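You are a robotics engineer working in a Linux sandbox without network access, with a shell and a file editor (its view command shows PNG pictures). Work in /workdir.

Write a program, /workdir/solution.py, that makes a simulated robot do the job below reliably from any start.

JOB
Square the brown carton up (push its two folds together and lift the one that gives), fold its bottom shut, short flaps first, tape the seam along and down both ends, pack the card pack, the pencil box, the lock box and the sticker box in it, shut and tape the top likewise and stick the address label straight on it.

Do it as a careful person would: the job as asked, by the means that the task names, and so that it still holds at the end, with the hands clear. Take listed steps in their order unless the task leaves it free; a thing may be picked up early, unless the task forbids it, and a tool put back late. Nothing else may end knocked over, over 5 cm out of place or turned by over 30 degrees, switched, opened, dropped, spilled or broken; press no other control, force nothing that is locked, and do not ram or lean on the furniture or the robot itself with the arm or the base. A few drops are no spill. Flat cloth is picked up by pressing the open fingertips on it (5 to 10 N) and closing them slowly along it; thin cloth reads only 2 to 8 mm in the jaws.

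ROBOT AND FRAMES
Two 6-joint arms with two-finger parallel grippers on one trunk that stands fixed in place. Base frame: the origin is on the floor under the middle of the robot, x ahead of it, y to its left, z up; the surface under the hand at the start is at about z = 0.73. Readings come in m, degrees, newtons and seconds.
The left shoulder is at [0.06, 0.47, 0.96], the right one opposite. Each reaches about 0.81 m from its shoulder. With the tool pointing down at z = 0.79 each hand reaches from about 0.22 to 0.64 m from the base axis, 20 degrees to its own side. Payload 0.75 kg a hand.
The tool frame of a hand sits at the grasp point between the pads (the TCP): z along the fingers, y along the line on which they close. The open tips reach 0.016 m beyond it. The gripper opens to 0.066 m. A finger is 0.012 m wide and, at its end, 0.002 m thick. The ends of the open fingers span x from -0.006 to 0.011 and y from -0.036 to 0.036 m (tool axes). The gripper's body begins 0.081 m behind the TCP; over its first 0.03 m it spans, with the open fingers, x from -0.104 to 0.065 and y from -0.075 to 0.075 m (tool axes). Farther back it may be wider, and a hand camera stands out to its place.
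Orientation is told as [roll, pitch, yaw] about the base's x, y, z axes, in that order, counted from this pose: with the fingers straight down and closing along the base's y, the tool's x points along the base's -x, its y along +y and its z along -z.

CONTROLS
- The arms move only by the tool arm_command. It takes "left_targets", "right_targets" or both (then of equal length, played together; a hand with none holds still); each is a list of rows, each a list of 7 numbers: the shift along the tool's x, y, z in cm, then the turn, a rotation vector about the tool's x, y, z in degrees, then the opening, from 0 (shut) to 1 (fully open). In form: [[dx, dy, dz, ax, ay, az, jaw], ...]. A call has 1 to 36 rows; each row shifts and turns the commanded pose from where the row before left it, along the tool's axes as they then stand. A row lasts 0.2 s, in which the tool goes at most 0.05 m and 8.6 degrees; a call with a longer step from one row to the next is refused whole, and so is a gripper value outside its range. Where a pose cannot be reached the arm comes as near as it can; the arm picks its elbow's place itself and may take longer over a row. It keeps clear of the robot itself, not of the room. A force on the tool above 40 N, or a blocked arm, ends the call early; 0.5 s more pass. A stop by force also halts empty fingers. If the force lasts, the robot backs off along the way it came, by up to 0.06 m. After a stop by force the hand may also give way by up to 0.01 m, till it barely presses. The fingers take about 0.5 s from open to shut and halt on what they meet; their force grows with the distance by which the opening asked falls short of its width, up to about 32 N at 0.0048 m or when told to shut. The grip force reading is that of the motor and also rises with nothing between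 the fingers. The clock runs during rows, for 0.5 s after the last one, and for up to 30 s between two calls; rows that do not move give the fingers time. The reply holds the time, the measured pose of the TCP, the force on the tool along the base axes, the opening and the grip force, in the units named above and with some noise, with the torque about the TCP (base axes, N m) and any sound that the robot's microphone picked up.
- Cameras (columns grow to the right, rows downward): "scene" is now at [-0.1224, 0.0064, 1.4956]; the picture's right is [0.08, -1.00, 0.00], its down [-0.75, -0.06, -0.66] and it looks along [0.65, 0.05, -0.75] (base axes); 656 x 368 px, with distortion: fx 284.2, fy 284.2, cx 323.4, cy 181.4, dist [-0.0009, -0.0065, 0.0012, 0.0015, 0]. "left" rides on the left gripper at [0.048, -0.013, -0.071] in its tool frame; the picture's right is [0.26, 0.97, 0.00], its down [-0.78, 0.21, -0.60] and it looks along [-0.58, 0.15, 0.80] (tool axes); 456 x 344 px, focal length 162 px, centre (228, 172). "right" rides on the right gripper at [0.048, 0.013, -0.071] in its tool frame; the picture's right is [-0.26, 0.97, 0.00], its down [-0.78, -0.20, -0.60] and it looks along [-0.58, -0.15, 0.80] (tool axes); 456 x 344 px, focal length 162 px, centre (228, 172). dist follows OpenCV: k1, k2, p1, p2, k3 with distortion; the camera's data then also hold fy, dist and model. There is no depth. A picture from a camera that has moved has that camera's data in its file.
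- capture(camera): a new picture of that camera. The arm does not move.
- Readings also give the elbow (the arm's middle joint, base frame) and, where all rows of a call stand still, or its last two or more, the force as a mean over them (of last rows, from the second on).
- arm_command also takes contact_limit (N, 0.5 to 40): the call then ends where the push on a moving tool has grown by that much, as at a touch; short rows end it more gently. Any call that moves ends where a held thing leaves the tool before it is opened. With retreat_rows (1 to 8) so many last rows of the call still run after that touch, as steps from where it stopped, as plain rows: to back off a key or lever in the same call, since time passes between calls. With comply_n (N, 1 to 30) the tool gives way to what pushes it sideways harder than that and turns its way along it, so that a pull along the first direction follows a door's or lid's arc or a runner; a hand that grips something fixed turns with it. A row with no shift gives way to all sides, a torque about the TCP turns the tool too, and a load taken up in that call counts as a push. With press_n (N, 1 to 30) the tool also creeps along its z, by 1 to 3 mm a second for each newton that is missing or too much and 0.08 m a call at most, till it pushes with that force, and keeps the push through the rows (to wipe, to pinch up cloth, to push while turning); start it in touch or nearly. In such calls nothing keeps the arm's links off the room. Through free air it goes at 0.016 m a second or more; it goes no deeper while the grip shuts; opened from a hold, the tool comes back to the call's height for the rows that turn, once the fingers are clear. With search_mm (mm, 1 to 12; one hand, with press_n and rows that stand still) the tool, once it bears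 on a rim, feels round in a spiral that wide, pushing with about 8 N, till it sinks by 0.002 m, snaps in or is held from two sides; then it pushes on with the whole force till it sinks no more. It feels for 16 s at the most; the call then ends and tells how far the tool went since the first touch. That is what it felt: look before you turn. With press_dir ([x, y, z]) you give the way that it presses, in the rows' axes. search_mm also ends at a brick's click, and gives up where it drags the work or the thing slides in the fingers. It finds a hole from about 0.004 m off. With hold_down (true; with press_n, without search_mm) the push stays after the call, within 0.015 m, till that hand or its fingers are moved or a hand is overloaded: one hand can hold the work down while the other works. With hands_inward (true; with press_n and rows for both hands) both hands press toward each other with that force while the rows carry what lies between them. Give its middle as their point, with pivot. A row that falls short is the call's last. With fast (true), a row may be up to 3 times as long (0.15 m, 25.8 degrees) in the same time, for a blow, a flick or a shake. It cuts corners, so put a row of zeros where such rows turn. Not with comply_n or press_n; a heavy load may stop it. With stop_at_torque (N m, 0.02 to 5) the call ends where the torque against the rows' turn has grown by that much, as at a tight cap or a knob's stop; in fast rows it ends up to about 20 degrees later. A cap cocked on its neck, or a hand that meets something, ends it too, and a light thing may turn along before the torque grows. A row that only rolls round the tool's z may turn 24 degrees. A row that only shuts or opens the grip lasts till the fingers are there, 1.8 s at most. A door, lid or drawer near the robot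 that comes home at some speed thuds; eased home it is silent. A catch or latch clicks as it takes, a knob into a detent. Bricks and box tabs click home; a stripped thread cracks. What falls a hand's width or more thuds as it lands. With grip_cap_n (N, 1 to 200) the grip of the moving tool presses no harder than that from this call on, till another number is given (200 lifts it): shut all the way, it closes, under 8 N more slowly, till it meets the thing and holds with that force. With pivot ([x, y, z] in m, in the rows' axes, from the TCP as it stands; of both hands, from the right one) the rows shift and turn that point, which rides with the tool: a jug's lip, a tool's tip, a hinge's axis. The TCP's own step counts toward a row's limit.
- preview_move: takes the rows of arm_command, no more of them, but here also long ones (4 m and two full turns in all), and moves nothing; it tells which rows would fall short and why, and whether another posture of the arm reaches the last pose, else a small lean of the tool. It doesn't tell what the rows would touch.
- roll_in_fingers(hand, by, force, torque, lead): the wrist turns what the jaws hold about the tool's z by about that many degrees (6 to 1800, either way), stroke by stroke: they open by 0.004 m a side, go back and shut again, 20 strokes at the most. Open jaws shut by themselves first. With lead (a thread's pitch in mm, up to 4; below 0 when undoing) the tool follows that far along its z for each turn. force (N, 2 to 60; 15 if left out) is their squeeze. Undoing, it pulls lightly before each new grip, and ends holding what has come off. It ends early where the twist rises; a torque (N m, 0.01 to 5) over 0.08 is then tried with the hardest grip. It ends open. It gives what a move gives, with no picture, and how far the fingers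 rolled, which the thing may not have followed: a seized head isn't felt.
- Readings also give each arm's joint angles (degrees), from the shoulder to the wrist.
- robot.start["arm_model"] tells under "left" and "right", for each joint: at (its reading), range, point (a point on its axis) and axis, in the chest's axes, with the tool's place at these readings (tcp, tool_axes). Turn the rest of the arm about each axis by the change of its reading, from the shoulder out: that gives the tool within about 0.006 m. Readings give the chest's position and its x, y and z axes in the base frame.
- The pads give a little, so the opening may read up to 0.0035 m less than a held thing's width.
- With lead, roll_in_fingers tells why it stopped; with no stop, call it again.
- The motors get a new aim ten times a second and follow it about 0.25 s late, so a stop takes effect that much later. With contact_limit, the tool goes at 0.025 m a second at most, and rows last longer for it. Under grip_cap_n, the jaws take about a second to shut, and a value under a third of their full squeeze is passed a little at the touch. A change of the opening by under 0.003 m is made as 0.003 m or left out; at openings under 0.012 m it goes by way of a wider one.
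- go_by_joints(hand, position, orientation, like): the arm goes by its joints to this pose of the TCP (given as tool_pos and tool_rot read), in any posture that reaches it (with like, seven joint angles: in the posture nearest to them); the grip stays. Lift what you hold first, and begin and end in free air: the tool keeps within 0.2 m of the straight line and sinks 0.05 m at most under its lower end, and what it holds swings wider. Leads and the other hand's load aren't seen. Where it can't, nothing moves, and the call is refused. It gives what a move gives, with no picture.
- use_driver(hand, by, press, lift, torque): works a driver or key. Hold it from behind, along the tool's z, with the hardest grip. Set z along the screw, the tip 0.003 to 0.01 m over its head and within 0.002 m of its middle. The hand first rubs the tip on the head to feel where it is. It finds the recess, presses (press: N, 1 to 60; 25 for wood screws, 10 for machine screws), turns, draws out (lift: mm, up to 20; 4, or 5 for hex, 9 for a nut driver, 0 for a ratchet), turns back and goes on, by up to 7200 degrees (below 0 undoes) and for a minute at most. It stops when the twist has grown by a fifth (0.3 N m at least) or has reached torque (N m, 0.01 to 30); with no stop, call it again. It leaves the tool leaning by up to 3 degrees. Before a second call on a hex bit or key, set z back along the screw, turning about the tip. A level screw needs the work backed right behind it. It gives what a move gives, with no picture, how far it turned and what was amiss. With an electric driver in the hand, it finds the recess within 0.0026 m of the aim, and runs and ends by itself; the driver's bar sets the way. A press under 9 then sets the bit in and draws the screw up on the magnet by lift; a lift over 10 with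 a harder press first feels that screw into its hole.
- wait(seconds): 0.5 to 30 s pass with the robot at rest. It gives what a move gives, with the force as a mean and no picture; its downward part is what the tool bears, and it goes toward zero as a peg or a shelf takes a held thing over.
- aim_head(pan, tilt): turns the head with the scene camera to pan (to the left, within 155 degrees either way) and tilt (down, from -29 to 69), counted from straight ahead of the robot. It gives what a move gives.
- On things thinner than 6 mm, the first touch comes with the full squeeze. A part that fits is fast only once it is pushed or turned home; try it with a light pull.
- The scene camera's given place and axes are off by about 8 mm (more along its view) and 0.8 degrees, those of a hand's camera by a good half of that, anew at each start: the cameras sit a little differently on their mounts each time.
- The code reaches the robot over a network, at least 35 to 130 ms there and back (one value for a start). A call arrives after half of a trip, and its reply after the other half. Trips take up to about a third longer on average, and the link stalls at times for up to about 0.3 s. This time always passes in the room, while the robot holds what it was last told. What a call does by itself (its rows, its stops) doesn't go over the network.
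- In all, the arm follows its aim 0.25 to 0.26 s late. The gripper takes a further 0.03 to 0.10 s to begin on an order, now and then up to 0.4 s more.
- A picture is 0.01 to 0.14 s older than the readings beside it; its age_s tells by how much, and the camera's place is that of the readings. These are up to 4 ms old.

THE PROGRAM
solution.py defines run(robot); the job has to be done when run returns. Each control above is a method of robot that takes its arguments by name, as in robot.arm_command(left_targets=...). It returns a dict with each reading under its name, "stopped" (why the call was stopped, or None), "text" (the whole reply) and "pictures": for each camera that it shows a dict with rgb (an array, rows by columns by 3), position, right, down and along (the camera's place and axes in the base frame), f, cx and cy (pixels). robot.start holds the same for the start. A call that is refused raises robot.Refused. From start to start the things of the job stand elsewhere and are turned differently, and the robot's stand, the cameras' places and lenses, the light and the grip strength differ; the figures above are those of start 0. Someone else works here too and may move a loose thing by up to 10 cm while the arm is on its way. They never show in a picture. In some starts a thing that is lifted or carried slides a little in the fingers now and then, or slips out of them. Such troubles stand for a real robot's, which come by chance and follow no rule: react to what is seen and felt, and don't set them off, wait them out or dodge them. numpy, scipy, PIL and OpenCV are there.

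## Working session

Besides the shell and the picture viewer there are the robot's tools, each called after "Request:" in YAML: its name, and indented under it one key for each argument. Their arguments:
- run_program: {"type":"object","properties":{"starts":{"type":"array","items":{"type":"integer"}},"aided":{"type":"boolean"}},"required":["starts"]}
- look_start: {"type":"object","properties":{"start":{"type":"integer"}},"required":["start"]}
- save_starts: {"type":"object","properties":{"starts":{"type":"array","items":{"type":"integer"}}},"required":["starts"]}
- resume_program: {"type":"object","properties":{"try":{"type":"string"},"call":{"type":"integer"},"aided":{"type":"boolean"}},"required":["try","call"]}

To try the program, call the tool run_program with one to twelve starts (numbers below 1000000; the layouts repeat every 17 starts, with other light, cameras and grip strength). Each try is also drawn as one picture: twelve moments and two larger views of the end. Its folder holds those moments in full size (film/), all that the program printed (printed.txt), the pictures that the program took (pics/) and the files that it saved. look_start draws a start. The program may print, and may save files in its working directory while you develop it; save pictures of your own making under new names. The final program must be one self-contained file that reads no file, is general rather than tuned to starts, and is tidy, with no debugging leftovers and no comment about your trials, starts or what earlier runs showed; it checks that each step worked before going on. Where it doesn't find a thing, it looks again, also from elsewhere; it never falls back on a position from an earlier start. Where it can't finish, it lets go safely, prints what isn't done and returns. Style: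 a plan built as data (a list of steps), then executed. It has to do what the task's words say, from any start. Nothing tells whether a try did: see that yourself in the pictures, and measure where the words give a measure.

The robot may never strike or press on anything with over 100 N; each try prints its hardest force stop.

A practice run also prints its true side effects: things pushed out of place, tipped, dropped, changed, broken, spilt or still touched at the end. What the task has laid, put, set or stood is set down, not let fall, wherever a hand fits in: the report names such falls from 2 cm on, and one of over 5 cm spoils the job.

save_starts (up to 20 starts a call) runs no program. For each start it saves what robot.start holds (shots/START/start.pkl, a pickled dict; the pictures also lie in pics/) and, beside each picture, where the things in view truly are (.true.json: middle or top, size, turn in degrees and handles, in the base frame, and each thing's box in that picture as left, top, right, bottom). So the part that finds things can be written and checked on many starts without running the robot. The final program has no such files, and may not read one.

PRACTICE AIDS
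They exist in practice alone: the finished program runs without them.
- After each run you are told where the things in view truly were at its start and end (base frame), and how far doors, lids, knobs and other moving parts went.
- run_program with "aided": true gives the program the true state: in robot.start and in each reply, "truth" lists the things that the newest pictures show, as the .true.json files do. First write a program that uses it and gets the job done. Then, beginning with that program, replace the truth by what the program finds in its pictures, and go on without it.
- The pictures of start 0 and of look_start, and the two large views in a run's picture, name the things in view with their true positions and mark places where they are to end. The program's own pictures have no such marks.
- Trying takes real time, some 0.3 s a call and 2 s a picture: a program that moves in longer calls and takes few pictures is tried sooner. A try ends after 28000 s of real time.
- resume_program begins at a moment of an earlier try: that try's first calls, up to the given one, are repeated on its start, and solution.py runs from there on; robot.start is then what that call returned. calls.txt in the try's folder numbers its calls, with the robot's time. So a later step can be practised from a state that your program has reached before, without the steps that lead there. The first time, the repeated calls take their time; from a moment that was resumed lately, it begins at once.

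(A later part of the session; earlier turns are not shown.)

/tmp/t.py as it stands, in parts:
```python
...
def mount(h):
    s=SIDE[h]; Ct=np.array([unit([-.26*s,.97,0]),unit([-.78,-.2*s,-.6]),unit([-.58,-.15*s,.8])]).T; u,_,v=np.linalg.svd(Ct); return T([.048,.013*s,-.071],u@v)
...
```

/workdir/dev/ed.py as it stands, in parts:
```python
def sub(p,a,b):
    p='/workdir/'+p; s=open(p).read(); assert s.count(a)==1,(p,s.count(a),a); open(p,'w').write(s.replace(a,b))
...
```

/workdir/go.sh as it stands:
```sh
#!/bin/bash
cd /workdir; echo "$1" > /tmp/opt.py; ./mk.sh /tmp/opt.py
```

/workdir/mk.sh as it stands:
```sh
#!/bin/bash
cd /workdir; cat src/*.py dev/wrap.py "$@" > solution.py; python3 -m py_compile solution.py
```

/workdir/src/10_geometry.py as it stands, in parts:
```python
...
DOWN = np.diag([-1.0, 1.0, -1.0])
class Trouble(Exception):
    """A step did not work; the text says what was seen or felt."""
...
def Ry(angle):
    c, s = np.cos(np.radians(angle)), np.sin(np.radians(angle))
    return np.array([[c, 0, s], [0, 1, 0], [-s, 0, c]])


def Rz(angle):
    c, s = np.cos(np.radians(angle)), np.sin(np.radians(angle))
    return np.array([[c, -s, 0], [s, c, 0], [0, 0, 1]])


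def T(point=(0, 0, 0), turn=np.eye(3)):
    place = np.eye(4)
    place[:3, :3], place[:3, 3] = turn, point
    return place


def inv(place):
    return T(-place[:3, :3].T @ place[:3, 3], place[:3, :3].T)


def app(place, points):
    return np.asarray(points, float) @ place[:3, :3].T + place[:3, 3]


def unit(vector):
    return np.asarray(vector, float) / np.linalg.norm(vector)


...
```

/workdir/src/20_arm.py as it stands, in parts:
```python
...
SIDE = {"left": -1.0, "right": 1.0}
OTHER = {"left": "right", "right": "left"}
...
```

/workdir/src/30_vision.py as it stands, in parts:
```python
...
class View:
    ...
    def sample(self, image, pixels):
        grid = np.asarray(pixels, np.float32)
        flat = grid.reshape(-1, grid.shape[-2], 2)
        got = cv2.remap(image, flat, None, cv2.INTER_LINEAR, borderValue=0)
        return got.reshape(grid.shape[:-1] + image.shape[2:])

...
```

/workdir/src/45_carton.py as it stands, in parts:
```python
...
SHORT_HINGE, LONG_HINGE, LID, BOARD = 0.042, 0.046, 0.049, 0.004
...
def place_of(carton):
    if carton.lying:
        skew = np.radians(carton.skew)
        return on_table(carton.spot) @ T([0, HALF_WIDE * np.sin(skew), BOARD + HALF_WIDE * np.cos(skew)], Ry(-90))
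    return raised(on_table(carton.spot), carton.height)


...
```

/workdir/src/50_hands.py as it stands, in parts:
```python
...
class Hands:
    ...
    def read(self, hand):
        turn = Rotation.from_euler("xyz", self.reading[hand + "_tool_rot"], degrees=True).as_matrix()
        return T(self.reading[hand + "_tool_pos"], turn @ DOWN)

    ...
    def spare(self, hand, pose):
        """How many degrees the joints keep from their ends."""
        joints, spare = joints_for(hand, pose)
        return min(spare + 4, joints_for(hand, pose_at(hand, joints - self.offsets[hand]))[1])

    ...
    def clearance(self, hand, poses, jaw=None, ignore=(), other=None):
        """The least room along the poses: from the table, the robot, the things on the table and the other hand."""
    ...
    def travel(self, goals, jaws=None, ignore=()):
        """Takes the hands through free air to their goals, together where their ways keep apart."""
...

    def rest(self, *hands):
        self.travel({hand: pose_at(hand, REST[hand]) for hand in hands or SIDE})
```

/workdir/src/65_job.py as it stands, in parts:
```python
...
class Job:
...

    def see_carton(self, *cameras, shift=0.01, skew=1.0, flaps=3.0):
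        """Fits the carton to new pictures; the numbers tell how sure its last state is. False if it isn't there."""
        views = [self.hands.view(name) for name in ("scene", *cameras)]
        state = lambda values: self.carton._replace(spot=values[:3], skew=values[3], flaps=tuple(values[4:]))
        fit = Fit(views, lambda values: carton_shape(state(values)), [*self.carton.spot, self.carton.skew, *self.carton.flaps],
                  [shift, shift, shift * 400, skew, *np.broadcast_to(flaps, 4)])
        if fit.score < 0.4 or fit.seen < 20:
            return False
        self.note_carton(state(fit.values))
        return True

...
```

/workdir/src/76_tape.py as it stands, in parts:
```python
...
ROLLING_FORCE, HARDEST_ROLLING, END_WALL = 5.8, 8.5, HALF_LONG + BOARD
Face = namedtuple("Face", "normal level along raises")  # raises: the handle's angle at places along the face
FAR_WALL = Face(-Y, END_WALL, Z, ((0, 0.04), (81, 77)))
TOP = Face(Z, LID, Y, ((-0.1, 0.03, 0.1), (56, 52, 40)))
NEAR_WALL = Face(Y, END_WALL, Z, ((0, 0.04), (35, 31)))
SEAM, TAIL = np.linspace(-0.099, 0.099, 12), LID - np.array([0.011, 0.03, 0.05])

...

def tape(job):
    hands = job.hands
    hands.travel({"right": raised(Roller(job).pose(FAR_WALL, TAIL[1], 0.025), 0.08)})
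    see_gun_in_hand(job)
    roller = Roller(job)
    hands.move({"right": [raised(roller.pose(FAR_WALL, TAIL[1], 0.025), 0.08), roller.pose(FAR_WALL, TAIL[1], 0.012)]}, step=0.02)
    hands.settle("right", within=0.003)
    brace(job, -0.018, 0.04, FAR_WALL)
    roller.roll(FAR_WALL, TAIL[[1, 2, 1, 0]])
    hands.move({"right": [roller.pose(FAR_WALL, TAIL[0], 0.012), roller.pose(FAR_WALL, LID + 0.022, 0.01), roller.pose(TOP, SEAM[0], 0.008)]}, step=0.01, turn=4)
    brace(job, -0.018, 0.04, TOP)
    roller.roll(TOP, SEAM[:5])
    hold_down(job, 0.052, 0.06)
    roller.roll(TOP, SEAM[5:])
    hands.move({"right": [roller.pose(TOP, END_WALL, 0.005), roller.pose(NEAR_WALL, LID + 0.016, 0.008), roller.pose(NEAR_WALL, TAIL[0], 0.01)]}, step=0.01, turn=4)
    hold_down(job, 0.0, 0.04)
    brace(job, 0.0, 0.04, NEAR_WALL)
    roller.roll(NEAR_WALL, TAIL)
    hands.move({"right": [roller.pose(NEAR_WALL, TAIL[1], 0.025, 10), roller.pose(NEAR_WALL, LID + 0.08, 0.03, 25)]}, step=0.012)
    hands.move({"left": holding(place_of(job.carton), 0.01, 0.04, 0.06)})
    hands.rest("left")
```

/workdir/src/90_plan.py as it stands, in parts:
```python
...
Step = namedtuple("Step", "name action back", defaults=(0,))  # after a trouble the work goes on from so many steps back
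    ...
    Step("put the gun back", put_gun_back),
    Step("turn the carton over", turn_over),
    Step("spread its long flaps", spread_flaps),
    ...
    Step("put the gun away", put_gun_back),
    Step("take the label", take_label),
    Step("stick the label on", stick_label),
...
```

```bash
cd /workdir; cat src/74_fold.py src/77_turn.py src/70_boxes.py src/62_sketches.py
```

```text
# ---------------------------------------------------------------- folding the flaps

SLACK, HOLD_DOWN = 0.014, 14.0


def pinch_flaps(job, *flaps):
    """Takes these flaps between the fingertips: the left long one firmly, others lightly."""
    hands, carton = job.hands, job.carton
    holds = {FLAP_HANDS[flap]: flap_pinch(place_of(carton), flap, carton.flaps[flap], carton.skew, firm=flap == 0)[0] for flap in flaps}
    wide = 1 if flaps[0] % 2 else 0.7
    hands.travel({hand: hands.hovering(hand, backed(hold, 0.035), 0.02) for hand, hold in holds.items()}, {hand: wide for hand in holds})
    hands.move(holds, step=0.012)
    hands.grip({hand: 0 for hand in holds}, 200 if flaps == (0,) else 8)
    if any(hands.gap(hand) < 0.001 for hand in holds):
        hands.grip({hand: wide for hand in holds})
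        hands.move({hand: backed(hold, 0.05) for hand, hold in holds.items()})
        raise Trouble("a flap is not between the fingers")


def swing_flaps(job, goals, firm=(0, 0), braced=None):
    """Turns flaps inward to these angles. Firm tells how the pinch begins and ends; braced is where the left hand holds the carton."""
    hands, place, paths, jaws, ends = job.hands, place_of(job.carton), {}, {}, {}
    count = 2 + int(max(*(abs(goal - job.carton.flaps[flap]) / 4 for flap, goal in goals.items()), 14 * (firm[0] - firm[1])))
    for flap, goal in goals.items():
        hand = FLAP_HANDS[flap]
        for share in shares(count):
            angle, held = np.interp(share, (0, 1), (job.carton.flaps[flap], goal)), np.interp(share, (0, 1), firm)
            ends[hand], way, jaw = flap_pinch(place, flap, angle, slack=SLACK * (held < 1), firm=held)
            push = (unit(way - 1.5 * Z) if flap == 0 else way) * (7.5, 4.5)[flap % 2] * np.clip(0.3 + angle / 20, 0.3, 1) * min(1, 4 * (1 - held))
            paths.setdefault(hand, []).append(pressing(hand, ends[hand], push))
            jaws.setdefault(hand, []).append(jaw * (held < 1))
            if braced is not None:
                paths.setdefault("left", []).append(pressing("left", braced, -0.5 * push * [1, 1, 0] - HOLD_DOWN * Z))
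    free = hands.play(paths, jaws, grip_cap_n=200)
    job.note_carton(flaps=tuple(goals.get(flap, angle) for flap, angle in enumerate(job.carton.flaps)))
    if not free or any(apart(hands.at(hand), end)[0] > 0.025 for hand, end in ends.items()):
        raise Trouble("a flap has jammed")


def hold_down(job, x, y):
    """Lays the left hand's finger on this place of the shut flaps, and presses there."""
    hands, place = job.hands, place_of(job.carton)
    hands.move({"left": [raised(hands.at("left"), 0.024), holding(place, x, y, 0.02), holding(place, x, y)]}, {"left": AJAR}, step=0.012)
    hands.move({"left": pressing("left", holding(place, x, y), -HOLD_DOWN * Z)}, step=0.01)


def fold_short_flaps(job):
    """Squares the carton and turns it to its working spot by its short flaps, and folds them in."""
    hands, start, goal = job.hands, job.carton, job.chosen["working"]
    pinch_flaps(job, 1, 3)
    states = [start._replace(skew=start.skew * (1 - share)) for share in shares(3)]
    states += [start._replace(skew=0.0, spot=start.spot + (goal - start.spot) * share) for share in shares(10)]
    hands.move({FLAP_HANDS[flap]: [flap_pinch(place_of(state), flap, 0, state.skew)[0] for state in states] for flap in (1, 3)}, step=0.01, turn=4)
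    job.note_carton(states[-1], flaps=(start.flaps[0], 0, start.flaps[2], 0))
    for angle in (30, 102):
        swing_flaps(job, {1: angle, 3: angle})


def fold_long_flaps(job):
    """The right hand keeps both short flaps down until the left long flap is over them; then it folds the other."""
    hands, place = job.hands, place_of(job.carton)
    near, way, _ = flap_pinch(place, 1, 104, slack=-0.022)
    leaving = [raised(flap_pinch(place, 3, angle, slack=SLACK)[0], up) for angle, up in ((70, 0.015), (40, 0.05))]
    hands.move({"left": pressing("left", near, 4 * way), "right": [*leaving, toggle(place, 0.045, -0.02, 0.1)]}, {"left": 0}, step=0.02)
    hands.grip({"right": 1})
    hands.move({"right": [pressing("right", toggle(place, 0.045, y, z), -force * Z) for y, z, force in
                          ((-0.02, 0.05, 0), (-0.018, -0.008, 4), (0, -0.014, 6))]}, step=0.008)
    hands.move({"left": raised(backed(near, 0.07), 0.045)}, step=0.02)
    pinch_flaps(job, 0)
    swing_flaps(job, {0: 42}, (1, 1))
    hands.grip({"right": 0.3})
    hands.move({"right": [toggle(place, *way) for way in TOGGLE_OUT]}, step=0.012, turn=5)
    swing_flaps(job, {0: 50}, (1, 1))
    swing_flaps(job, {0: 62}, (1, 0))
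    swing_flaps(job, {0: 88})
    brace = holding(place, 0.025, 0.086, lean=40)
    hands.move({"left": pressing("left", brace, -HOLD_DOWN * Z)}, {"left": AJAR}, step=0.006)
    pinch_flaps(job, 2)
    for angle in (30, 88):
        swing_flaps(job, {2: angle}, braced=brace)
    hands.move({"right": pressing("right", straddling(place), -11 * Z)}, {"right": 0.62}, step=0.008, turn=4)
    job.see_carton(flaps=1)
    hold_down(job, -0.018, 0.04)
    hands.move({"right": [straddling(place), raised(straddling(place), 0.06)]}, step=0.015)
    hands.rest("right")
    job.note_carton(flaps=(88, 90, 72, 90))
    if not job.see_carton("right", flaps=(3, 1, 16, 1)) or min(job.carton.flaps[::2]) < 80:
        raise Trouble("the long flaps are not shut")
    job.note_carton(flaps=SHUT)


# ---------------------------------------------------------------- turning the carton over and packing it

SQUEEZE, MID_AIR = 12.0, T([0.385, -0.04, TABLE + 0.204], Rz(100))


def turn_over(job):
    """Both hands clamp the carton by two opposite upright edges and roll it over between them."""
    hands = job.hands
    hands.rest()
    if not job.see_carton(*SIDE, shift=0.015, flaps=0.5):
        raise Trouble("the carton is not where it was")
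    start, end = diagonal(job.carton.spot, ON_FLAPS - FLIP_HEIGHT), diagonal(job.chosen["packing"], ON_BOTTOM + FLIP_HEIGHT, True)

    def clamp(states, force=SQUEEZE, **pace):
        hands.move({hand: [pressing(hand, corner_grip(line, hand, *state), -END[hand] * force * line[:3, 0]) for line, *state in states]
                    for hand in SIDE}, **pace)
        if force and np.linalg.norm(hands.tips("left") - hands.tips("right")) < 0.175:
            raise Trouble("the carton is not between the hands")

    hands.travel({hand: hands.hovering(hand, corner_grip(start, hand, 0, FLIP_PITCH, 0.045), 0.02) for hand in SIDE}, {hand: 1 for hand in SIDE})
    clamp([(start, 0, FLIP_PITCH, 0.04)], 0, step=0.012)
    hands.settle(*SIDE, within=0.003)
    clamp([(start, 0, FLIP_PITCH, 0.005)], 0, step=0.01)
    clamp([(start, 0, FLIP_PITCH)], step=0.008)
    leg = lambda low, share: T([*mix(low, MID_AIR, share ** 2)[:2, 3], mix(low, MID_AIR, share)[2, 3]], mix(low, MID_AIR, share ** 2)[:3, :3])
    clamp([(leg(start, share), 0, FLIP_PITCH * (1 - share)) for share in shares(7)], step=0.015, turn=5)
    clamp([(MID_AIR, roll, 0) for roll in sweep(0, 180, 6)], turn=6.5)
    clamp([(leg(end, 1 - share), 180, -FLIP_PITCH * share) for share in shares(9)[:-1]], step=0.015, turn=5)
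    clamp([(raised(end, -0.005), 180, -FLIP_PITCH)], step=0.005)
    clamp([(end, 180, -FLIP_PITCH, 0.02), (raised(end, 0.015), 180, -FLIP_PITCH, 0.045)], 0, step=0.01)
    job.note_carton(Carton(job.chosen["packing"], 0.0, OPEN, ON_BOTTOM))
    hands.rest()
    if not job.see_carton(*SIDE, shift=0.015, flaps=6):
        raise Trouble("the carton does not stand on its bottom")


def spread_flaps(job):
    """Bends the long flaps outward, so that the hand fits in between them."""
    hands, place = job.hands, place_of(job.carton)
    hands.travel({hand: raised(spreading(place, hand, 14), 0.045) for hand in SIDE}, {hand: 0 for hand in SIDE})
    hands.move({hand: spreading(place, hand, 14) for hand in SIDE}, step=0.015)
    outward = lambda hand, angle: place[:3, :3] @ Rz(90 + 90 * END[hand]) @ Ry(-angle) @ X
    hands.move({hand: [pressing(hand, spreading(place, hand, angle), 6 * outward(hand, angle)) for angle in sweep(0, -58, 6)] for hand in SIDE}, step=0.008)
    hands.move({hand: [spreading(place, hand, -12), raised(spreading(place, hand, -12), 0.05)] for hand in SIDE}, step=0.015)
    job.note_carton(flaps=(SPREAD, job.carton.flaps[1], SPREAD, job.carton.flaps[3]))
    hands.rest()
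    if not job.see_carton(*SIDE, flaps=(10, 3, 10, 3)) or max(job.carton.flaps[::2]) > -15:
        raise Trouble("the long flaps have not stayed open")


def pack(job, name):
    """Stacks a box in one half of the carton."""
    hands, (end, under) = job.hands, STACKS[name]

    def choose():
        grip = packing_grip(job, name, job.spots[name])
        if grip is None:
            raise Trouble(f"the {name} lies where the hand cannot take it for packing")
        return "left", grip

    if packing_grip(job, name, job.look_for(name, "left")) is None:
        park(job, name)
    _, grip = take(job, name, choose)
    grip = T(turn=Rz(180 - spot_of(grip)[2])) @ grip
    inside = lambda: stack_place(place_of(job.carton), end, ITEMS[under].size[2] if under else 0) @ grip
    above = lambda: raised(inside(), TABLE + 0.195 - inside()[2, 3])
    hands.travel({"left": above()})
    still_holding(job, "left", name)
    job.see_carton("right", shift=0.004, flaps=2)
    hands.move({"left": above()})
    hands.settle("left")
    hands.move({"left": raised(inside(), 0.015)}, step=0.015)
    set_down(job, "left", name, inside())
    hands.move({"left": above()}, step=0.02)
    job.packed[name] = inside() @ inv(grip)


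# ---------------------------------------------------------------- picking and placing the small boxes

def jaw_for(name):
    return min(1.0, (ITEMS[name].size[1] + 0.018) / WIDE_OPEN)


def turns_of(name):
    size = ITEMS[name].size
    return (0, 90, 180, 270) if size[0] == size[1] else (0, 180)


def grip_room(job, name, hand, pose):
    """The room that a hand has round this grip of a box, and on its way out; up to 12 mm counts."""
    hands = job.hands
    if hands.spare(hand, pose) < 3:
        return -1.0
    return min(0.012, hands.clearance(hand, [pose, backed(pose, 0.02), backed(pose, 0.045)], jaw_for(name), (name,)))


def packing_grip(job, name, spot):
    """A nearly upright grip of the left hand, which fits into the carton; None if there is none."""
    grips = [item_grip(turn, pitch, 0.014 * (pitch > -5)) for pitch in (0, -8, -14) for turn in turns_of(name)]
    return next((grip for grip in grips if grip_room(job, name, "left", on_table(spot) @ grip) > 0.008), None)


def take(job, name, choose):
    """Picks a box up; choose gives the hand and the grip for its spot."""
    hands = job.hands
    job.look_for(name, "left")
    for _ in range(4):
        spot = job.spots[name]
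        hand, grip, *more = choose()
        hands.travel({hand: hands.hovering(hand, backed(on_table(spot) @ grip, 0.045), 0.02)}, {hand: jaw_for(name)})
        turn = wrap(job.look_for(name, hand)[2] - spot[2], 360 / len(turns_of(name)))
        job.note(name, [*job.spots[name][:2], spot[2] + turn])
        if np.linalg.norm(job.spots[name][:2] - spot[:2]) > 0.012 or abs(turn) > 10:
            continue
        pose = on_table(job.spots[name]) @ grip
        hands.travel({hand: backed(pose, 0.04)}, ignore=(name,))
        hands.settle(hand)
        hands.move({hand: pose}, step=0.012)
        hands.settle(hand, within=0.003)
        hands.grip({hand: 0}, 12)
        if abs(hands.gap(hand) - ITEMS[name].size[1] + 0.002) < 0.004:
            job.note(name, None)
            hands.load[hand] = Load(0.8, np.zeros(3), box_points(inv(grip), ITEMS[name].size))
            hands.move({hand: [raised(pose, 0.006), raised(backed(pose, 0.04), 0.006)]}, step=0.015)
            return hand, grip, *more
        hands.grip({hand: jaw_for(name)})
        hands.move({hand: backed(pose, 0.05)}, step=0.015)
    raise Trouble(f"the {name} would not be gripped")


def still_holding(job, hand, name):
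    if job.hands.gap(hand) < ITEMS[name].size[1] - 0.012:
        job.hands.load[hand] = NO_LOAD
        raise Trouble(f"the {name} has slipped out of the fingers")


def set_down(job, hand, name, pose):
    """Lowers a held box from just over its place until it bears on something, and lets go."""
    hands = job.hands
    still_holding(job, hand, name)
    hands.settle(hand)
    hands.move({hand: pressing(hand, raised(pose, -0.002), -4 * Z)}, step=0.008)
    hands.load[hand] = NO_LOAD
    hands.grip({hand: jaw_for(name)})


def parking_plan(job, name):
    """A hand, a grip and a spot out of the way where the left hand can take the box for packing."""
    here, size = job.spots[name], ITEMS[name].size
    grips = [(hand, item_grip(turn, pitch, along), abs(pitch) + 200 * abs(along)) for hand in SIDE for turn in turns_of(name)
             for pitch in (0, 15, -15, 30, -30, 42, -42) for along in ((0,) if size[0] < 0.08 else (0, 0.02, -0.02))]
    rated = [(grip_room(job, name, hand, on_table(here) @ grip) - 0.00002 * cost, hand, grip) for hand, grip, cost in grips]
    rated = sorted((entry for entry in rated if entry[0] > 0.002), key=lambda entry: -entry[0])
    others = [box for other in job.spots if other != name for box in job.hands.room[other]]
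    outline_of = lambda spot: box_points(on_table(spot), size, 0.025)

    def free_spots(xs, ys, reserved):
        merits = []
        for spot in map(np.array, itertools.product(xs, ys, (0, 30, 60, 90, 120, 150))):
            inside = job.on_top(rectangle(on_table(spot), size))
            if inside > 0.012 and box_distance(reserved, on_table(spot), size).min() > 0.016:
                gap = min(box_distance(outline_of(spot), *box).min() for box in others)
                if gap > 0.016:
                    merits.append((min(gap, 0.03) + min(inside, 0.02) + 0.02 * spot[1] - 0.03 * max(gap - 0.04, 0), spot))
        return [spot for _, spot in sorted(merits, key=lambda pair: -pair[0])]

    for spots in (free_spots(np.arange(0.24, 0.62, 0.015), np.arange(0.08, 0.46, 0.015), job.reserved()),
                  free_spots(np.arange(0.26, 0.46, 0.02), np.arange(-0.06, 0.14, 0.02), np.zeros((1, 3)))):
        for spot in spots[:150]:
            if packing_grip(job, name, spot) is not None:
                for _, hand, grip in rated[:12]:
                    for turn in (0, 180):
                        if grip_room(job, name, hand, on_table(spot + [0, 0, turn]) @ grip) > 0.01:
                            return hand, grip, spot + [0, 0, turn]
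    raise Trouble(f"there is no grip and no free place for the {name}")


def park(job, name):
    hands = job.hands
    hand, grip, spot = take(job, name, lambda: parking_plan(job, name))
    pose = on_table(spot) @ grip
    hands.travel({hand: raised(pose, 0.02)})
    set_down(job, hand, name, pose)
    job.note(name, spot)
    hands.move({hand: backed(pose, 0.05)}, step=0.02)
    if hand == "right":
        hands.rest(hand)


def parkable(job, name):
    try:
        return bool(parking_plan(job, name))
    except Trouble:
        return False


def make_room(job):
    """Moves the small boxes aside that lie where the carton and the hands will be."""
    for name in ITEMS:
        if name not in job.spots:
            job.look_for(name, *SIDE)
    for _ in range(10):
        room = {name: box_distance(job.reserved(), *job.hands.room[name][0]).min() for name in ITEMS}
        in_the_way = sorted((name for name in ITEMS if room[name] < 0.01), key=lambda name: -job.spots[name][1])
        name = next((name for name in in_the_way if parkable(job, name)), None)
        if name is None:
            break
        park(job, name)
    if min(room.values()) < -0.005:
        raise Trouble("the small boxes could not be moved out of the way")


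# ---------------------------------------------------------------- the room that the steps take up

Sketch = namedtuple("Sketch", "poses points feet")
FLAP_HANDS = ("left", "left", "right", "right")
FOLD_LEANS = {"left": 13, "right": 22}
OPENING = np.array([[35, 0, 20, 20, 12], [80, 0, 45, 10, 8], [105, 12, 55, 0, 8], [135, 25, 70, 0, 8], [110, 8, 60, 0, 6], [85, 0, 50, 0, 2]])
LYING_SKEW = -20.0
TOGGLE_OUT = ((0.032, -0.005, 0.005, 25, 5), (0.012, -0.015, 0.04, 15, 10), (-0.005, -0.03, 0.075, 12, 15), (-0.01, -0.04, 0.12, 12, 15))
STANDING, SPREAD = T([0.012, 0.009, 0], Rz(-45)), -27.0
FLIP_HEIGHT, FLIP_PITCH = 0.022, 26.0
STACKS = {"card pack": (1, None), "pencil box": (-1, None), "lock box": (-1, "pencil box"), "sticker box": (1, "card pack")}
GUN_POINTS = np.vstack([box_points(raised(place, -TABLE - GUN_HEIGHT), size) for place, size in boxes_of("gun", [0, 0, 0])])


def sketch(poses, points, feet):
    """What a step takes up round the origin of its spot: (hand, pose, jaw), further points, and points that need the table under them."""
    return Sketch([pose[:2] for pose in poses], np.vstack([hand_points(*pose[1:]) for pose in poses] + points), feet)


def carton_points(turn, height, flaps=OPEN, skew=0.0, lying=False):
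    return box_points(*carton_box(Carton([0, 0, turn], skew, flaps, height, lying))) - TABLE * Z


def diagonal(spot, height, flipped=False):
    """The line through two upright edges of the carton round which it is turned over."""
    return raised(on_table(spot), height) @ T(turn=Rz(90 + (DIAGONAL if flipped else -DIAGONAL)))


def popping_sketch():
    poses = [(hand, fold_touch(T(), hand, y, z, FOLD_LEANS[hand]), 0.7) for hand, y in zip(SIDE, (0.123, -0.275)) for z in (0.002, 0.05)]
    return sketch(poses, [box_points(FLAT_MIDDLE, FLAT_SIZE)], rectangle(FLAT_MIDDLE, (0.07, 0.36)))


def opening_sketch():
    poses = [(hand, pose, 0.7) for angle, roll, *leans, force in OPENING[1:] for hand, (pose, _) in opening(T(), angle, roll, leans, force).items()]
    pinch = raised(place_of(Carton([0, 0, 0], LYING_SKEW, OPEN, ON_FLAPS, True)), -TABLE) @ roof_pinch(LYING_SKEW)
    poses += [("right", shifted(pinch, by), 1) for by in ([0, 0, 0], [-0.028, 0, -0.025])]
    return sketch(poses, [carton_points(0, ON_FLAPS, skew=LYING_SKEW, lying=True)], rectangle(T(), (0.13, 0.21)))


def working_sketch():
    poses, points = [], [carton_points(turn, ON_FLAPS) for turn in (-45, -30, -15, 0)]
    for height, rest in ((ON_FLAPS, 0), (ON_BOTTOM, SPREAD)):
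        place = T(height * Z)
        poses += [(hand, flap_pinch(place, flap, angle)[0], 0.5) for flap, hand in enumerate(FLAP_HANDS) for angle in ((rest, 92), (0, 112))[flap % 2]]
        poses += [("left", flap_pinch(place, 0, angle, firm=1)[0], 0.5) for angle in (rest, 45)]
        poses += [("right", toggle(place, 0.045, 0, -0.02), 1), ("left", holding(place, -0.018, 0.04), 0), ("left", holding(place, 0.045, 0.06), 0)]
        guns = [gun_at(place, *at) for at in ((-0.135, 0.07, 82), (-0.12, 0.005, 82), (0, 0.06, 55), (0.121, 0.045, 30), (0.121, 0.01, 30))]
        poses += [("right", gun @ GUN_HANGING, 0.33) for gun in guns]
        points += [app(gun, GUN_POINTS) for gun in guns] + [carton_points(0, height, (rest, 0, rest, 0))]
    line = raised(diagonal([0, 0, 0], ON_FLAPS - FLIP_HEIGHT), -TABLE)
    poses += [(hand, corner_grip(line, hand, 0, FLIP_PITCH, off), 1) for hand in SIDE for off in (0, 0.04)]
    stood = raised(STANDING, ON_FLAPS)
    poses += [("right", stood @ roof_pinch(LYING_SKEW, 0), 1), ("left", flap_pinch(stood, 1, 0, LYING_SKEW)[0], 1)]
    return sketch(poses, points, rectangle(T(), (0.07, 0.14)))


def packing_sketch():
    place, line = T(ON_BOTTOM * Z), raised(diagonal([0, 0, 0], ON_BOTTOM + FLIP_HEIGHT, True), -TABLE)
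    poses = [(hand, corner_grip(line, hand, 180, -FLIP_PITCH, off), 1) for hand in SIDE for off in (0, 0.04)]
    poses += [("left", stack_place(place, end, 0.06) @ item_grip(0, 0, 0.014), 1) for end in (1, -1)]
    poses += [(hand, spreading(place, hand, angle), 0) for hand in SIDE for angle in (0, -70)]
    poses += [(FLAP_HANDS[flap], flap_pinch(place, flap, 0)[0], 1) for flap in (1, 3)]
    return sketch(poses, [carton_points(turn, ON_BOTTOM) for turn in (0, 30)], rectangle(T(), (0.07, 0.12)))


SKETCHES = {"popping": popping_sketch(), "opening": opening_sketch(), "working": working_sketch(), "packing": packing_sketch()}
```

```bash
cd /workdir; cat > /tmp/e.py <<'E'
exec(open('/workdir/dev/ed.py').read())
p='/workdir/src/76_tape.py'
sub(p,"NEAR_WALL = Face(Y, END_WALL, Z, ((0, 0.04), (35, 31)))","NEAR_WALL = Face(Y, END_WALL, Z, ((-0.01, 0.04), (36, 31)))")
sub(p,"LID - np.array([0.011, 0.03, 0.05])","LID - np.array([0.013, 0.035, 0.056])")
sub(p,'''def tape(job):
    hands = job.hands
''','''def tape(job):
    hands = job.hands
''')
open(p,'a').write('''def bare_spots(views, place, face, stations):
    """How many places along a face are seen, and in no picture with the tape's colour."""
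    middles = face.level * face.normal + np.outer(stations, face.along)
    points = app(place, middles[:, None] + np.outer((-0.046, -0.012, 0.012, 0.046), X))
    seen, taped = np.zeros((2, len(stations)), bool)
    for view in views:
        if unit(app(inv(place), view.place[:3, 3]) - middles.mean(0)) @ face.normal > 0.25:
            pixels = view.pixels(points)
            shown = view.sample(view.free, pixels).min(1) > 0.9
            redder = view.sample(view.tones, pixels)[..., 1] @ [-0.5, 0.5, 0.5, -0.5]
            seen, taped = seen | shown, taped | shown & (redder > 0.06)
            print("   red", view.name, face.normal, np.where(shown, redder, np.nan).round(2))
    return (seen & ~taped).sum()


def check_tape(job):
    hands, place = job.hands, place_of(job.carton)
    hands.look_at("right", app(place, [0, -END_WALL, TAIL[1]]), -place[:3, 1])
    views = [hands.view(name) for name in ("scene", *SIDE)]
    if not job.fit_carton(views, flaps=0.5):
        raise Trouble("the carton is not where it was")
    tail = LID - np.array([0.012, 0.03, 0.048])
    bare = [bare_spots(views, place_of(job.carton), *strip) for strip in ((FAR_WALL, tail), (TOP, 0.96 * SEAM), (NEAR_WALL, tail))]
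    hands.rest("right")
    if any(bare):
        raise Trouble(f"the strip has bare places (far end, seam, near end: {bare})")


''')
p='/workdir/src/65_job.py'
sub(p,'''    def see_carton(self, *cameras, shift=0.01, skew=1.0, flaps=3.0):
        """Fits the carton to new pictures; the numbers tell how sure its last state is. False if it isn't there."""
        views = [self.hands.view(name) for name in ("scene", *cameras)]
''','''    def see_carton(self, *cameras, **doubts):
        return self.fit_carton([self.hands.view(name) for name in ("scene", *cameras)], **doubts)

    def fit_carton(self, views, shift=0.01, skew=1.0, flaps=3.0):
        """The numbers tell how sure the carton's last state is. False if it isn't there."""
''')
p='/workdir/src/50_hands.py'
sub(p,'''    def rest(self, *hands):''','''    def look_at(self, hand, point, normal):
        """Takes a hand's camera to where it has the squarest view of a point on a face."""
        sights = []
        for yaw, pitch, far, column in itertools.product(range(-160, 180, 20), (-15, 0, 15, 30), (0.17, 0.23), (-0.8, -0.4, 0, 0.4, 0.8)):
            turn = Rz(yaw) @ Ry(-pitch) @ DOWN @ self.mount[hand][:3, :3]
            ray = turn @ unit([column, -0.15, 1])
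            sights.append((ray @ normal + 0.1 * abs(column), T(point - far * ray, turn) @ inv(self.mount[hand])))
        for slant, pose in sorted(sights, key=lambda sight: sight[0]):
            if slant < -0.25 and self.spare(hand, pose) > 8 and self.clearance(hand, [pose], other=self.aim[OTHER[hand]]) > 0.03:
                with suppress(Trouble):
                    return self.travel({hand: pose})

    def rest(self, *hands):''')
p='/workdir/src/90_plan.py'
sub(p,'''    Step("turn the carton over"''','''    Step("check the bottom's strip", check_tape, 3),
    Step("turn the carton over"''')
sub(p,'''    Step("take the label"''','''    Step("check the top's strip", check_tape, 3),
    Step("take the label"''')
E
python3 /tmp/e.py; tail -c 600 src/76_tape.py | head -5; grep -n "^def \|^class " src/76_tape.py; cat src/72_erect.py; cat sh.sh lg.sh; cat dev/b2.py
```

```text
 0.04, TOP)
    roller.roll(TOP, SEAM[:5])
    hold_down(job, 0.052, 0.06)
    roller.roll(TOP, SEAM[5:])
    hands.move({"right": [roller.pose(TOP, END_WALL, 0.005), roller.pose(NEAR_WALL, LID + 0.016, 0.008), roller.pose(NEAR_WALL, TAIL[0], 0.01)]}, step=0.01, turn=4)
12:def hold_gun(job, hold):
17:def lying_grip(hands, spot):
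24:def take_gun(job):
49:def put_gun_back(job):
64:def see_gun_in_hand(job):
74:class Roller:
130:def brace(job, x, y, face):
136:def tape(job):
# ---------------------------------------------------------------- opening the carton and standing it up

def choose_spots(job):
    """Where the flat carton is squeezed, where it opens, where it is shut and taped, and where it is packed."""
    flat = job.spots["flat"]
    job.choose("opening", np.arange(0.39, 0.47, 0.02), np.arange(-0.24, -0.07, 0.02), (-10, 0, 10), lambda spot: 0.01 * spot[1])
    job.choose("working", np.arange(0.37, 0.44, 0.01), np.arange(-0.13, -0.04, 0.015), (45, 50, 55, 60))
    job.choose("packing", np.arange(0.34, 0.43, 0.01), np.arange(-0.04, 0.05, 0.01), (-31, -24, -17))
    job.choose("popping", flat[0] + np.arange(-7, 5) * 0.015, flat[1] + np.arange(-5, 9) * 0.015, (flat[2], -20, 0),
               lambda spot: 0.03 * np.linalg.norm((spot - flat)[:2]) + 0.008 * (spot[2] != flat[2]))


def slide_flat(job):
    """Draws the flat carton under the fingertips to where both hands can get at its folds."""
    hands = job.hands
    least = lambda spot: min(value for name, value in job.room_at(SKETCHES["popping"], spot).items() if name not in ITEMS)
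    for _ in range(5):
        flat, goal = job.look_for("flat", *SIDE), job.chosen["popping"]
        if least(flat) > min(0.008, least(goal) - 0.004):
            job.chosen["popping"] = flat
            return
        turning = abs(goal[2] - flat[2]) > 6
        way = [mix(on_table(flat), on_table(goal if turning else [*goal[:2], flat[2]]), share) for share in np.linspace(0, 1, 7)]
        grips = {}
        for hand in SIDE if turning else ["right"]:
            ys = {"left": (0.06, 0.02), "right": (-0.17, -0.2) if turning else (-0.09, -0.13, -0.17)}[hand]
            options = [tip([x, y, 0.011], Rz(turn) @ DOWN) for y in ys for x in (0, -0.08) for turn in (0, -45 * END[hand], -90 * END[hand])]
            grips[hand] = max(options, key=lambda grip: min(0.03, *(hands.clearance(hand, [raised(place @ grip, 0.03)], 1, ["flat"]) for place in way[::6])))
        hands.travel({hand: raised(way[0] @ grip, 0.035) for hand, grip in grips.items()}, {hand: 1 for hand in grips})
        push = lambda grip, k: 3 * unit((way[-1] @ grip - way[0] @ grip)[:3, 3]) * (k > 0) - 8 * Z
        hands.move({hand: [pressing(hand, place @ grip, push(grip, k)) for k, place in enumerate(way)] for hand, grip in grips.items()}, step=0.01, turn=3)
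        hands.move({hand: raised(way[-1] @ grip, 0.05) for hand, grip in grips.items()}, step=0.02)
        job.note("flat", spot_of(way[-1]))
    raise Trouble("the flat carton would not slide into reach")


def squeezing(flat, angle, roll, leans, force):
    """The aims for a squeeze. The left arm is wound up by 14 N at most; beyond that the right one pushes it back."""
    (left, left_push), (right, right_push) = opening(flat, angle, roll, leans, force).values()
    aim = pressing("left", left, left_push * min(1, 14 / max(force, 1)), TIP_CORNER)
    give = (aim - pressing("left", left, left_push, TIP_CORNER))[:3, 3] @ flat[:3, 1] * flat[:3, 1]
    return {"left": aim, "right": pressing("right", shifted(right, give), right_push, TIP_CORNER)}


def square_up(job):
    """Pushes the folds together, lifts the right one, and bends the creases on past square so that they stay open."""
    hands, flat, end = job.hands, on_table(job.spots["flat"]), on_table(job.chosen["opening"])
    touch = lambda y, z: {hand: fold_touch(flat, hand, -0.0755 + END[hand] * y, z, FOLD_LEANS[hand]) for hand in SIDE}

    def squeeze(start, stage, count):
        stages = [start + (stage - start) * share for share in shares(count)]
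        places = [mix(flat, end, np.interp(angle, (35, 70), (0, 1)) if start[0] < 70 else 1) for angle, *_ in stages]
        aims = [squeezing(place, angle, roll, leans, force) for place, (angle, roll, *leans, force) in zip(places, stages)]
        hands.move({hand: [aim[hand] for aim in aims] for hand in SIDE}, step=0.008, turn=4)
        return stage

    hands.travel(touch(0.196, 0.045), {hand: 0.7 for hand in SIDE})
    hands.move(touch(0.196, 0.016), step=0.012)
    hands.settle(*SIDE)
    hands.move({hand: [touch(0.196, 0)[hand], touch(0.179, 0)[hand]] for hand in SIDE}, step=0.004)
    stage = np.array([0, 0, *FOLD_LEANS.values(), 0.0])
    for angle, force in ((0, 12), (16, 18)):
        stage = squeeze(stage, np.array([angle, 0, *FOLD_LEANS.values(), force]), 4)
    for force in (18, 24, 29):
        stage = squeeze(stage, np.r_[OPENING[0, :4], force], 4)
        if np.linalg.norm(np.subtract(*(app(hands.at(hand), TIP_CORNER) for hand in SIDE))) < 0.359:
            break
    else:
        squeeze(stage, np.array([0, 0, *FOLD_LEANS.values(), 3.0]), 4)
        hands.move({hand: [touch(0.196, 0.008)[hand], touch(0.196, 0.05)[hand]] for hand in SIDE}, step=0.012)
        raise Trouble("the carton would not give")
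    for next_stage in OPENING:
        stage = squeeze(stage, next_stage, 1 + int(abs(next_stage[0] - stage[0]) / 6))
    resting = opening(end, 62, 0, (50, 0), 0)
    hands.move({"left": [shifted(resting["left"][0], end[:3, :3] @ [0, 0.015, 0.004])], "right": resting["right"][0]}, step=0.01)
    hands.move({"left": raised(hands.aim["left"], 0.05), "right": shifted(resting["right"][0], [0, -0.03, 0.04])}, step=0.02)
    job.note("flat", None)
    job.note_carton(Carton(job.chosen["opening"], LYING_SKEW, OPEN, ON_FLAPS, True))
    hands.rest()
    if not job.see_carton(*SIDE, skew=8) or job.carton.skew < -40:
        raise Trouble("the carton has not stayed open")


def stand_up(job):
    """Lifts the open carton by its upper bottom flap, which swings it upright, and stands it on its top flaps."""
    hands, tube = job.hands, job.carton
    pinch = place_of(tube) @ roof_pinch(tube.skew)
    before = shifted(raised(pinch, -0.024), on_table(tube.spot)[:3, :3] @ [-0.03, 0, 0])
    hands.travel({"right": raised(before, 0.06)}, {"right": 1})
    hands.move({"right": [before, raised(pinch, -0.024)]}, step=0.012)
    hands.play({"right": [raised(pinch, z) for z in (-0.02, -0.016, -0.01, -0.005, 0, 0)]}, {"right": 0}, grip_cap_n=200)
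    if not 0.001 < hands.gap("right") < 0.008:
        raise Trouble("the carton's flap is not between the fingers")
    standing = Carton(spot_of(on_table(job.chosen["working"]) @ STANDING), LYING_SKEW, OPEN, ON_FLAPS)
    end = place_of(standing) @ roof_pinch(LYING_SKEW, 0)
    way = [T([*mix(pinch, end, along)[:2, 3], height], mix(pinch, end, turned)[:3, :3])
           for along, height, turned in ((0.05, 0.97, 0.13), (0.12, 1.01, 0.45), (0.3, 1.045, 0.8), (0.75, 1.02, 1.0), (1, 0.985, 1.03))]
    hands.move({"right": way}, step=0.015, turn=5)
    hands.move({"right": pressing("right", end, -3 * Z)}, step=0.005)
    hands.grip({"right": 0.6})
    hands.move({"right": backed(end, 0.06)}, step=0.02)
    job.note_carton(standing)
    hands.rest("right")
    if not job.see_carton(*SIDE, shift=0.015, skew=10):
        raise Trouble("the carton does not stand upright")


#!/bin/bash
# sh.sh RUNGLOB FROM [TO] : compact log between two steps
for d in /workdir/runs/$1; do echo "--- $(basename $d)"; sed -n "/^== .*$2/,/^== .*${3:-NEVER}/p" $d/log.txt | sed -E 's/^(#[0-9]+) [0-9]+s [a-z_]+:/\1 /' | tr '\n' '~' | sed 's/~   TRUE//g' | tr '~' '\n' | cut -c1-${4:-175}; done
#!/bin/bash
# lg.sh RUNGLOB [grep pattern]
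for d in /workdir/runs/$1; do echo "--- $(basename $d)"; grep -E "${2:-.}" $d/log.txt | cut -c1-${3:-170}; done
_press=Roller.press
def press(s,station,force,aside=0.0):
    out=sys.stdout; sys.stdout=io.StringIO(); n=len(s.hands.heard)
    try: _press(s,station,force,aside)
    finally: txt=sys.stdout.getvalue(); sys.stdout=out
    tr=''; heard=s.hands.heard[n:].strip()
    if TRUTH==True or TRUTH=='rip' and (heard or s.force()>HARDEST_ROLLING-1):
        LOG.capture(camera='scene')
        if 'red tape gun' in LOG.fresh: tr=gun_state(JOB[0]).split(' H')[0]+' c '+f0(spot_of(true_place(JOB[0]))*[1000,1000,1])
    print(f"#{LOG.n} {'FTN'[int(s.face.normal[1])+1]}{station*1000:.0f} ask {force:.1f} f {s.force():.1f} g {s.hands.gap('right')*1000:.1f} est {f0(s.middle()*1000)} {tr} {heard}", *[l for l in txt.split('\n') if 'STOP' in l or 'SHORT' in l])
Roller.press=press; TRUTH='rip'Traceback (most recent call last):
  File "/tmp/e.py", line 3, in <module>
    sub(p,"NEAR_WALL = Face(Y, END_WALL, Z, ((0, 0.04), (35, 31)))","NEAR_WALL = Face(Y, END_WALL, Z, ((-0.01, 0.04), (36, 31)))")
    ~~~^^^^^^^^^^^^^^^^^^^^^^^^^^^^^^^^^^^^^^^^^^^^^^^^^^^^^^^^^^^^^^^^^^^^^^^^^^^^^^^^^^^^^^^^^^^^^^^^^^^^^^^^^^^^^^^^^^^^^^^^^^^
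  File "<string>", line 2, in sub
FileNotFoundError: [Errno 2] No such file or directory: '/workdir//workdir/src/76_tape.py'
```

```bash
cd /workdir; cat dev/ed.py; sed -i "s#p='/workdir/src/#p='src/#" /tmp/e.py; python3 /tmp/e.py; grep -n "^def \|^class " src/76_tape.py; ./go.sh "$(cat dev/b2.py)
TRUTH='rip'"; python3 -c "import solution"
```

```text
def sub(p,a,b):
    p='/workdir/'+p; s=open(p).read(); assert s.count(a)==1,(p,s.count(a),a); open(p,'w').write(s.replace(a,b))
def between(p,a,b,new):
    p='/workdir/'+p; s=open(p).read(); i=s.index(a); j=s.index(b,i) if b else len(s); open(p,'w').write(s[:i]+new+s[j:])
12:def hold_gun(job, hold):
17:def lying_grip(hands, spot):
24:def take_gun(job):
49:def put_gun_back(job):
64:def see_gun_in_hand(job):
74:class Roller:
130:def brace(job, x, y, face):
136:def tape(job):
159:def bare_spots(views, place, face, stations):
174:def check_tape(job):
```

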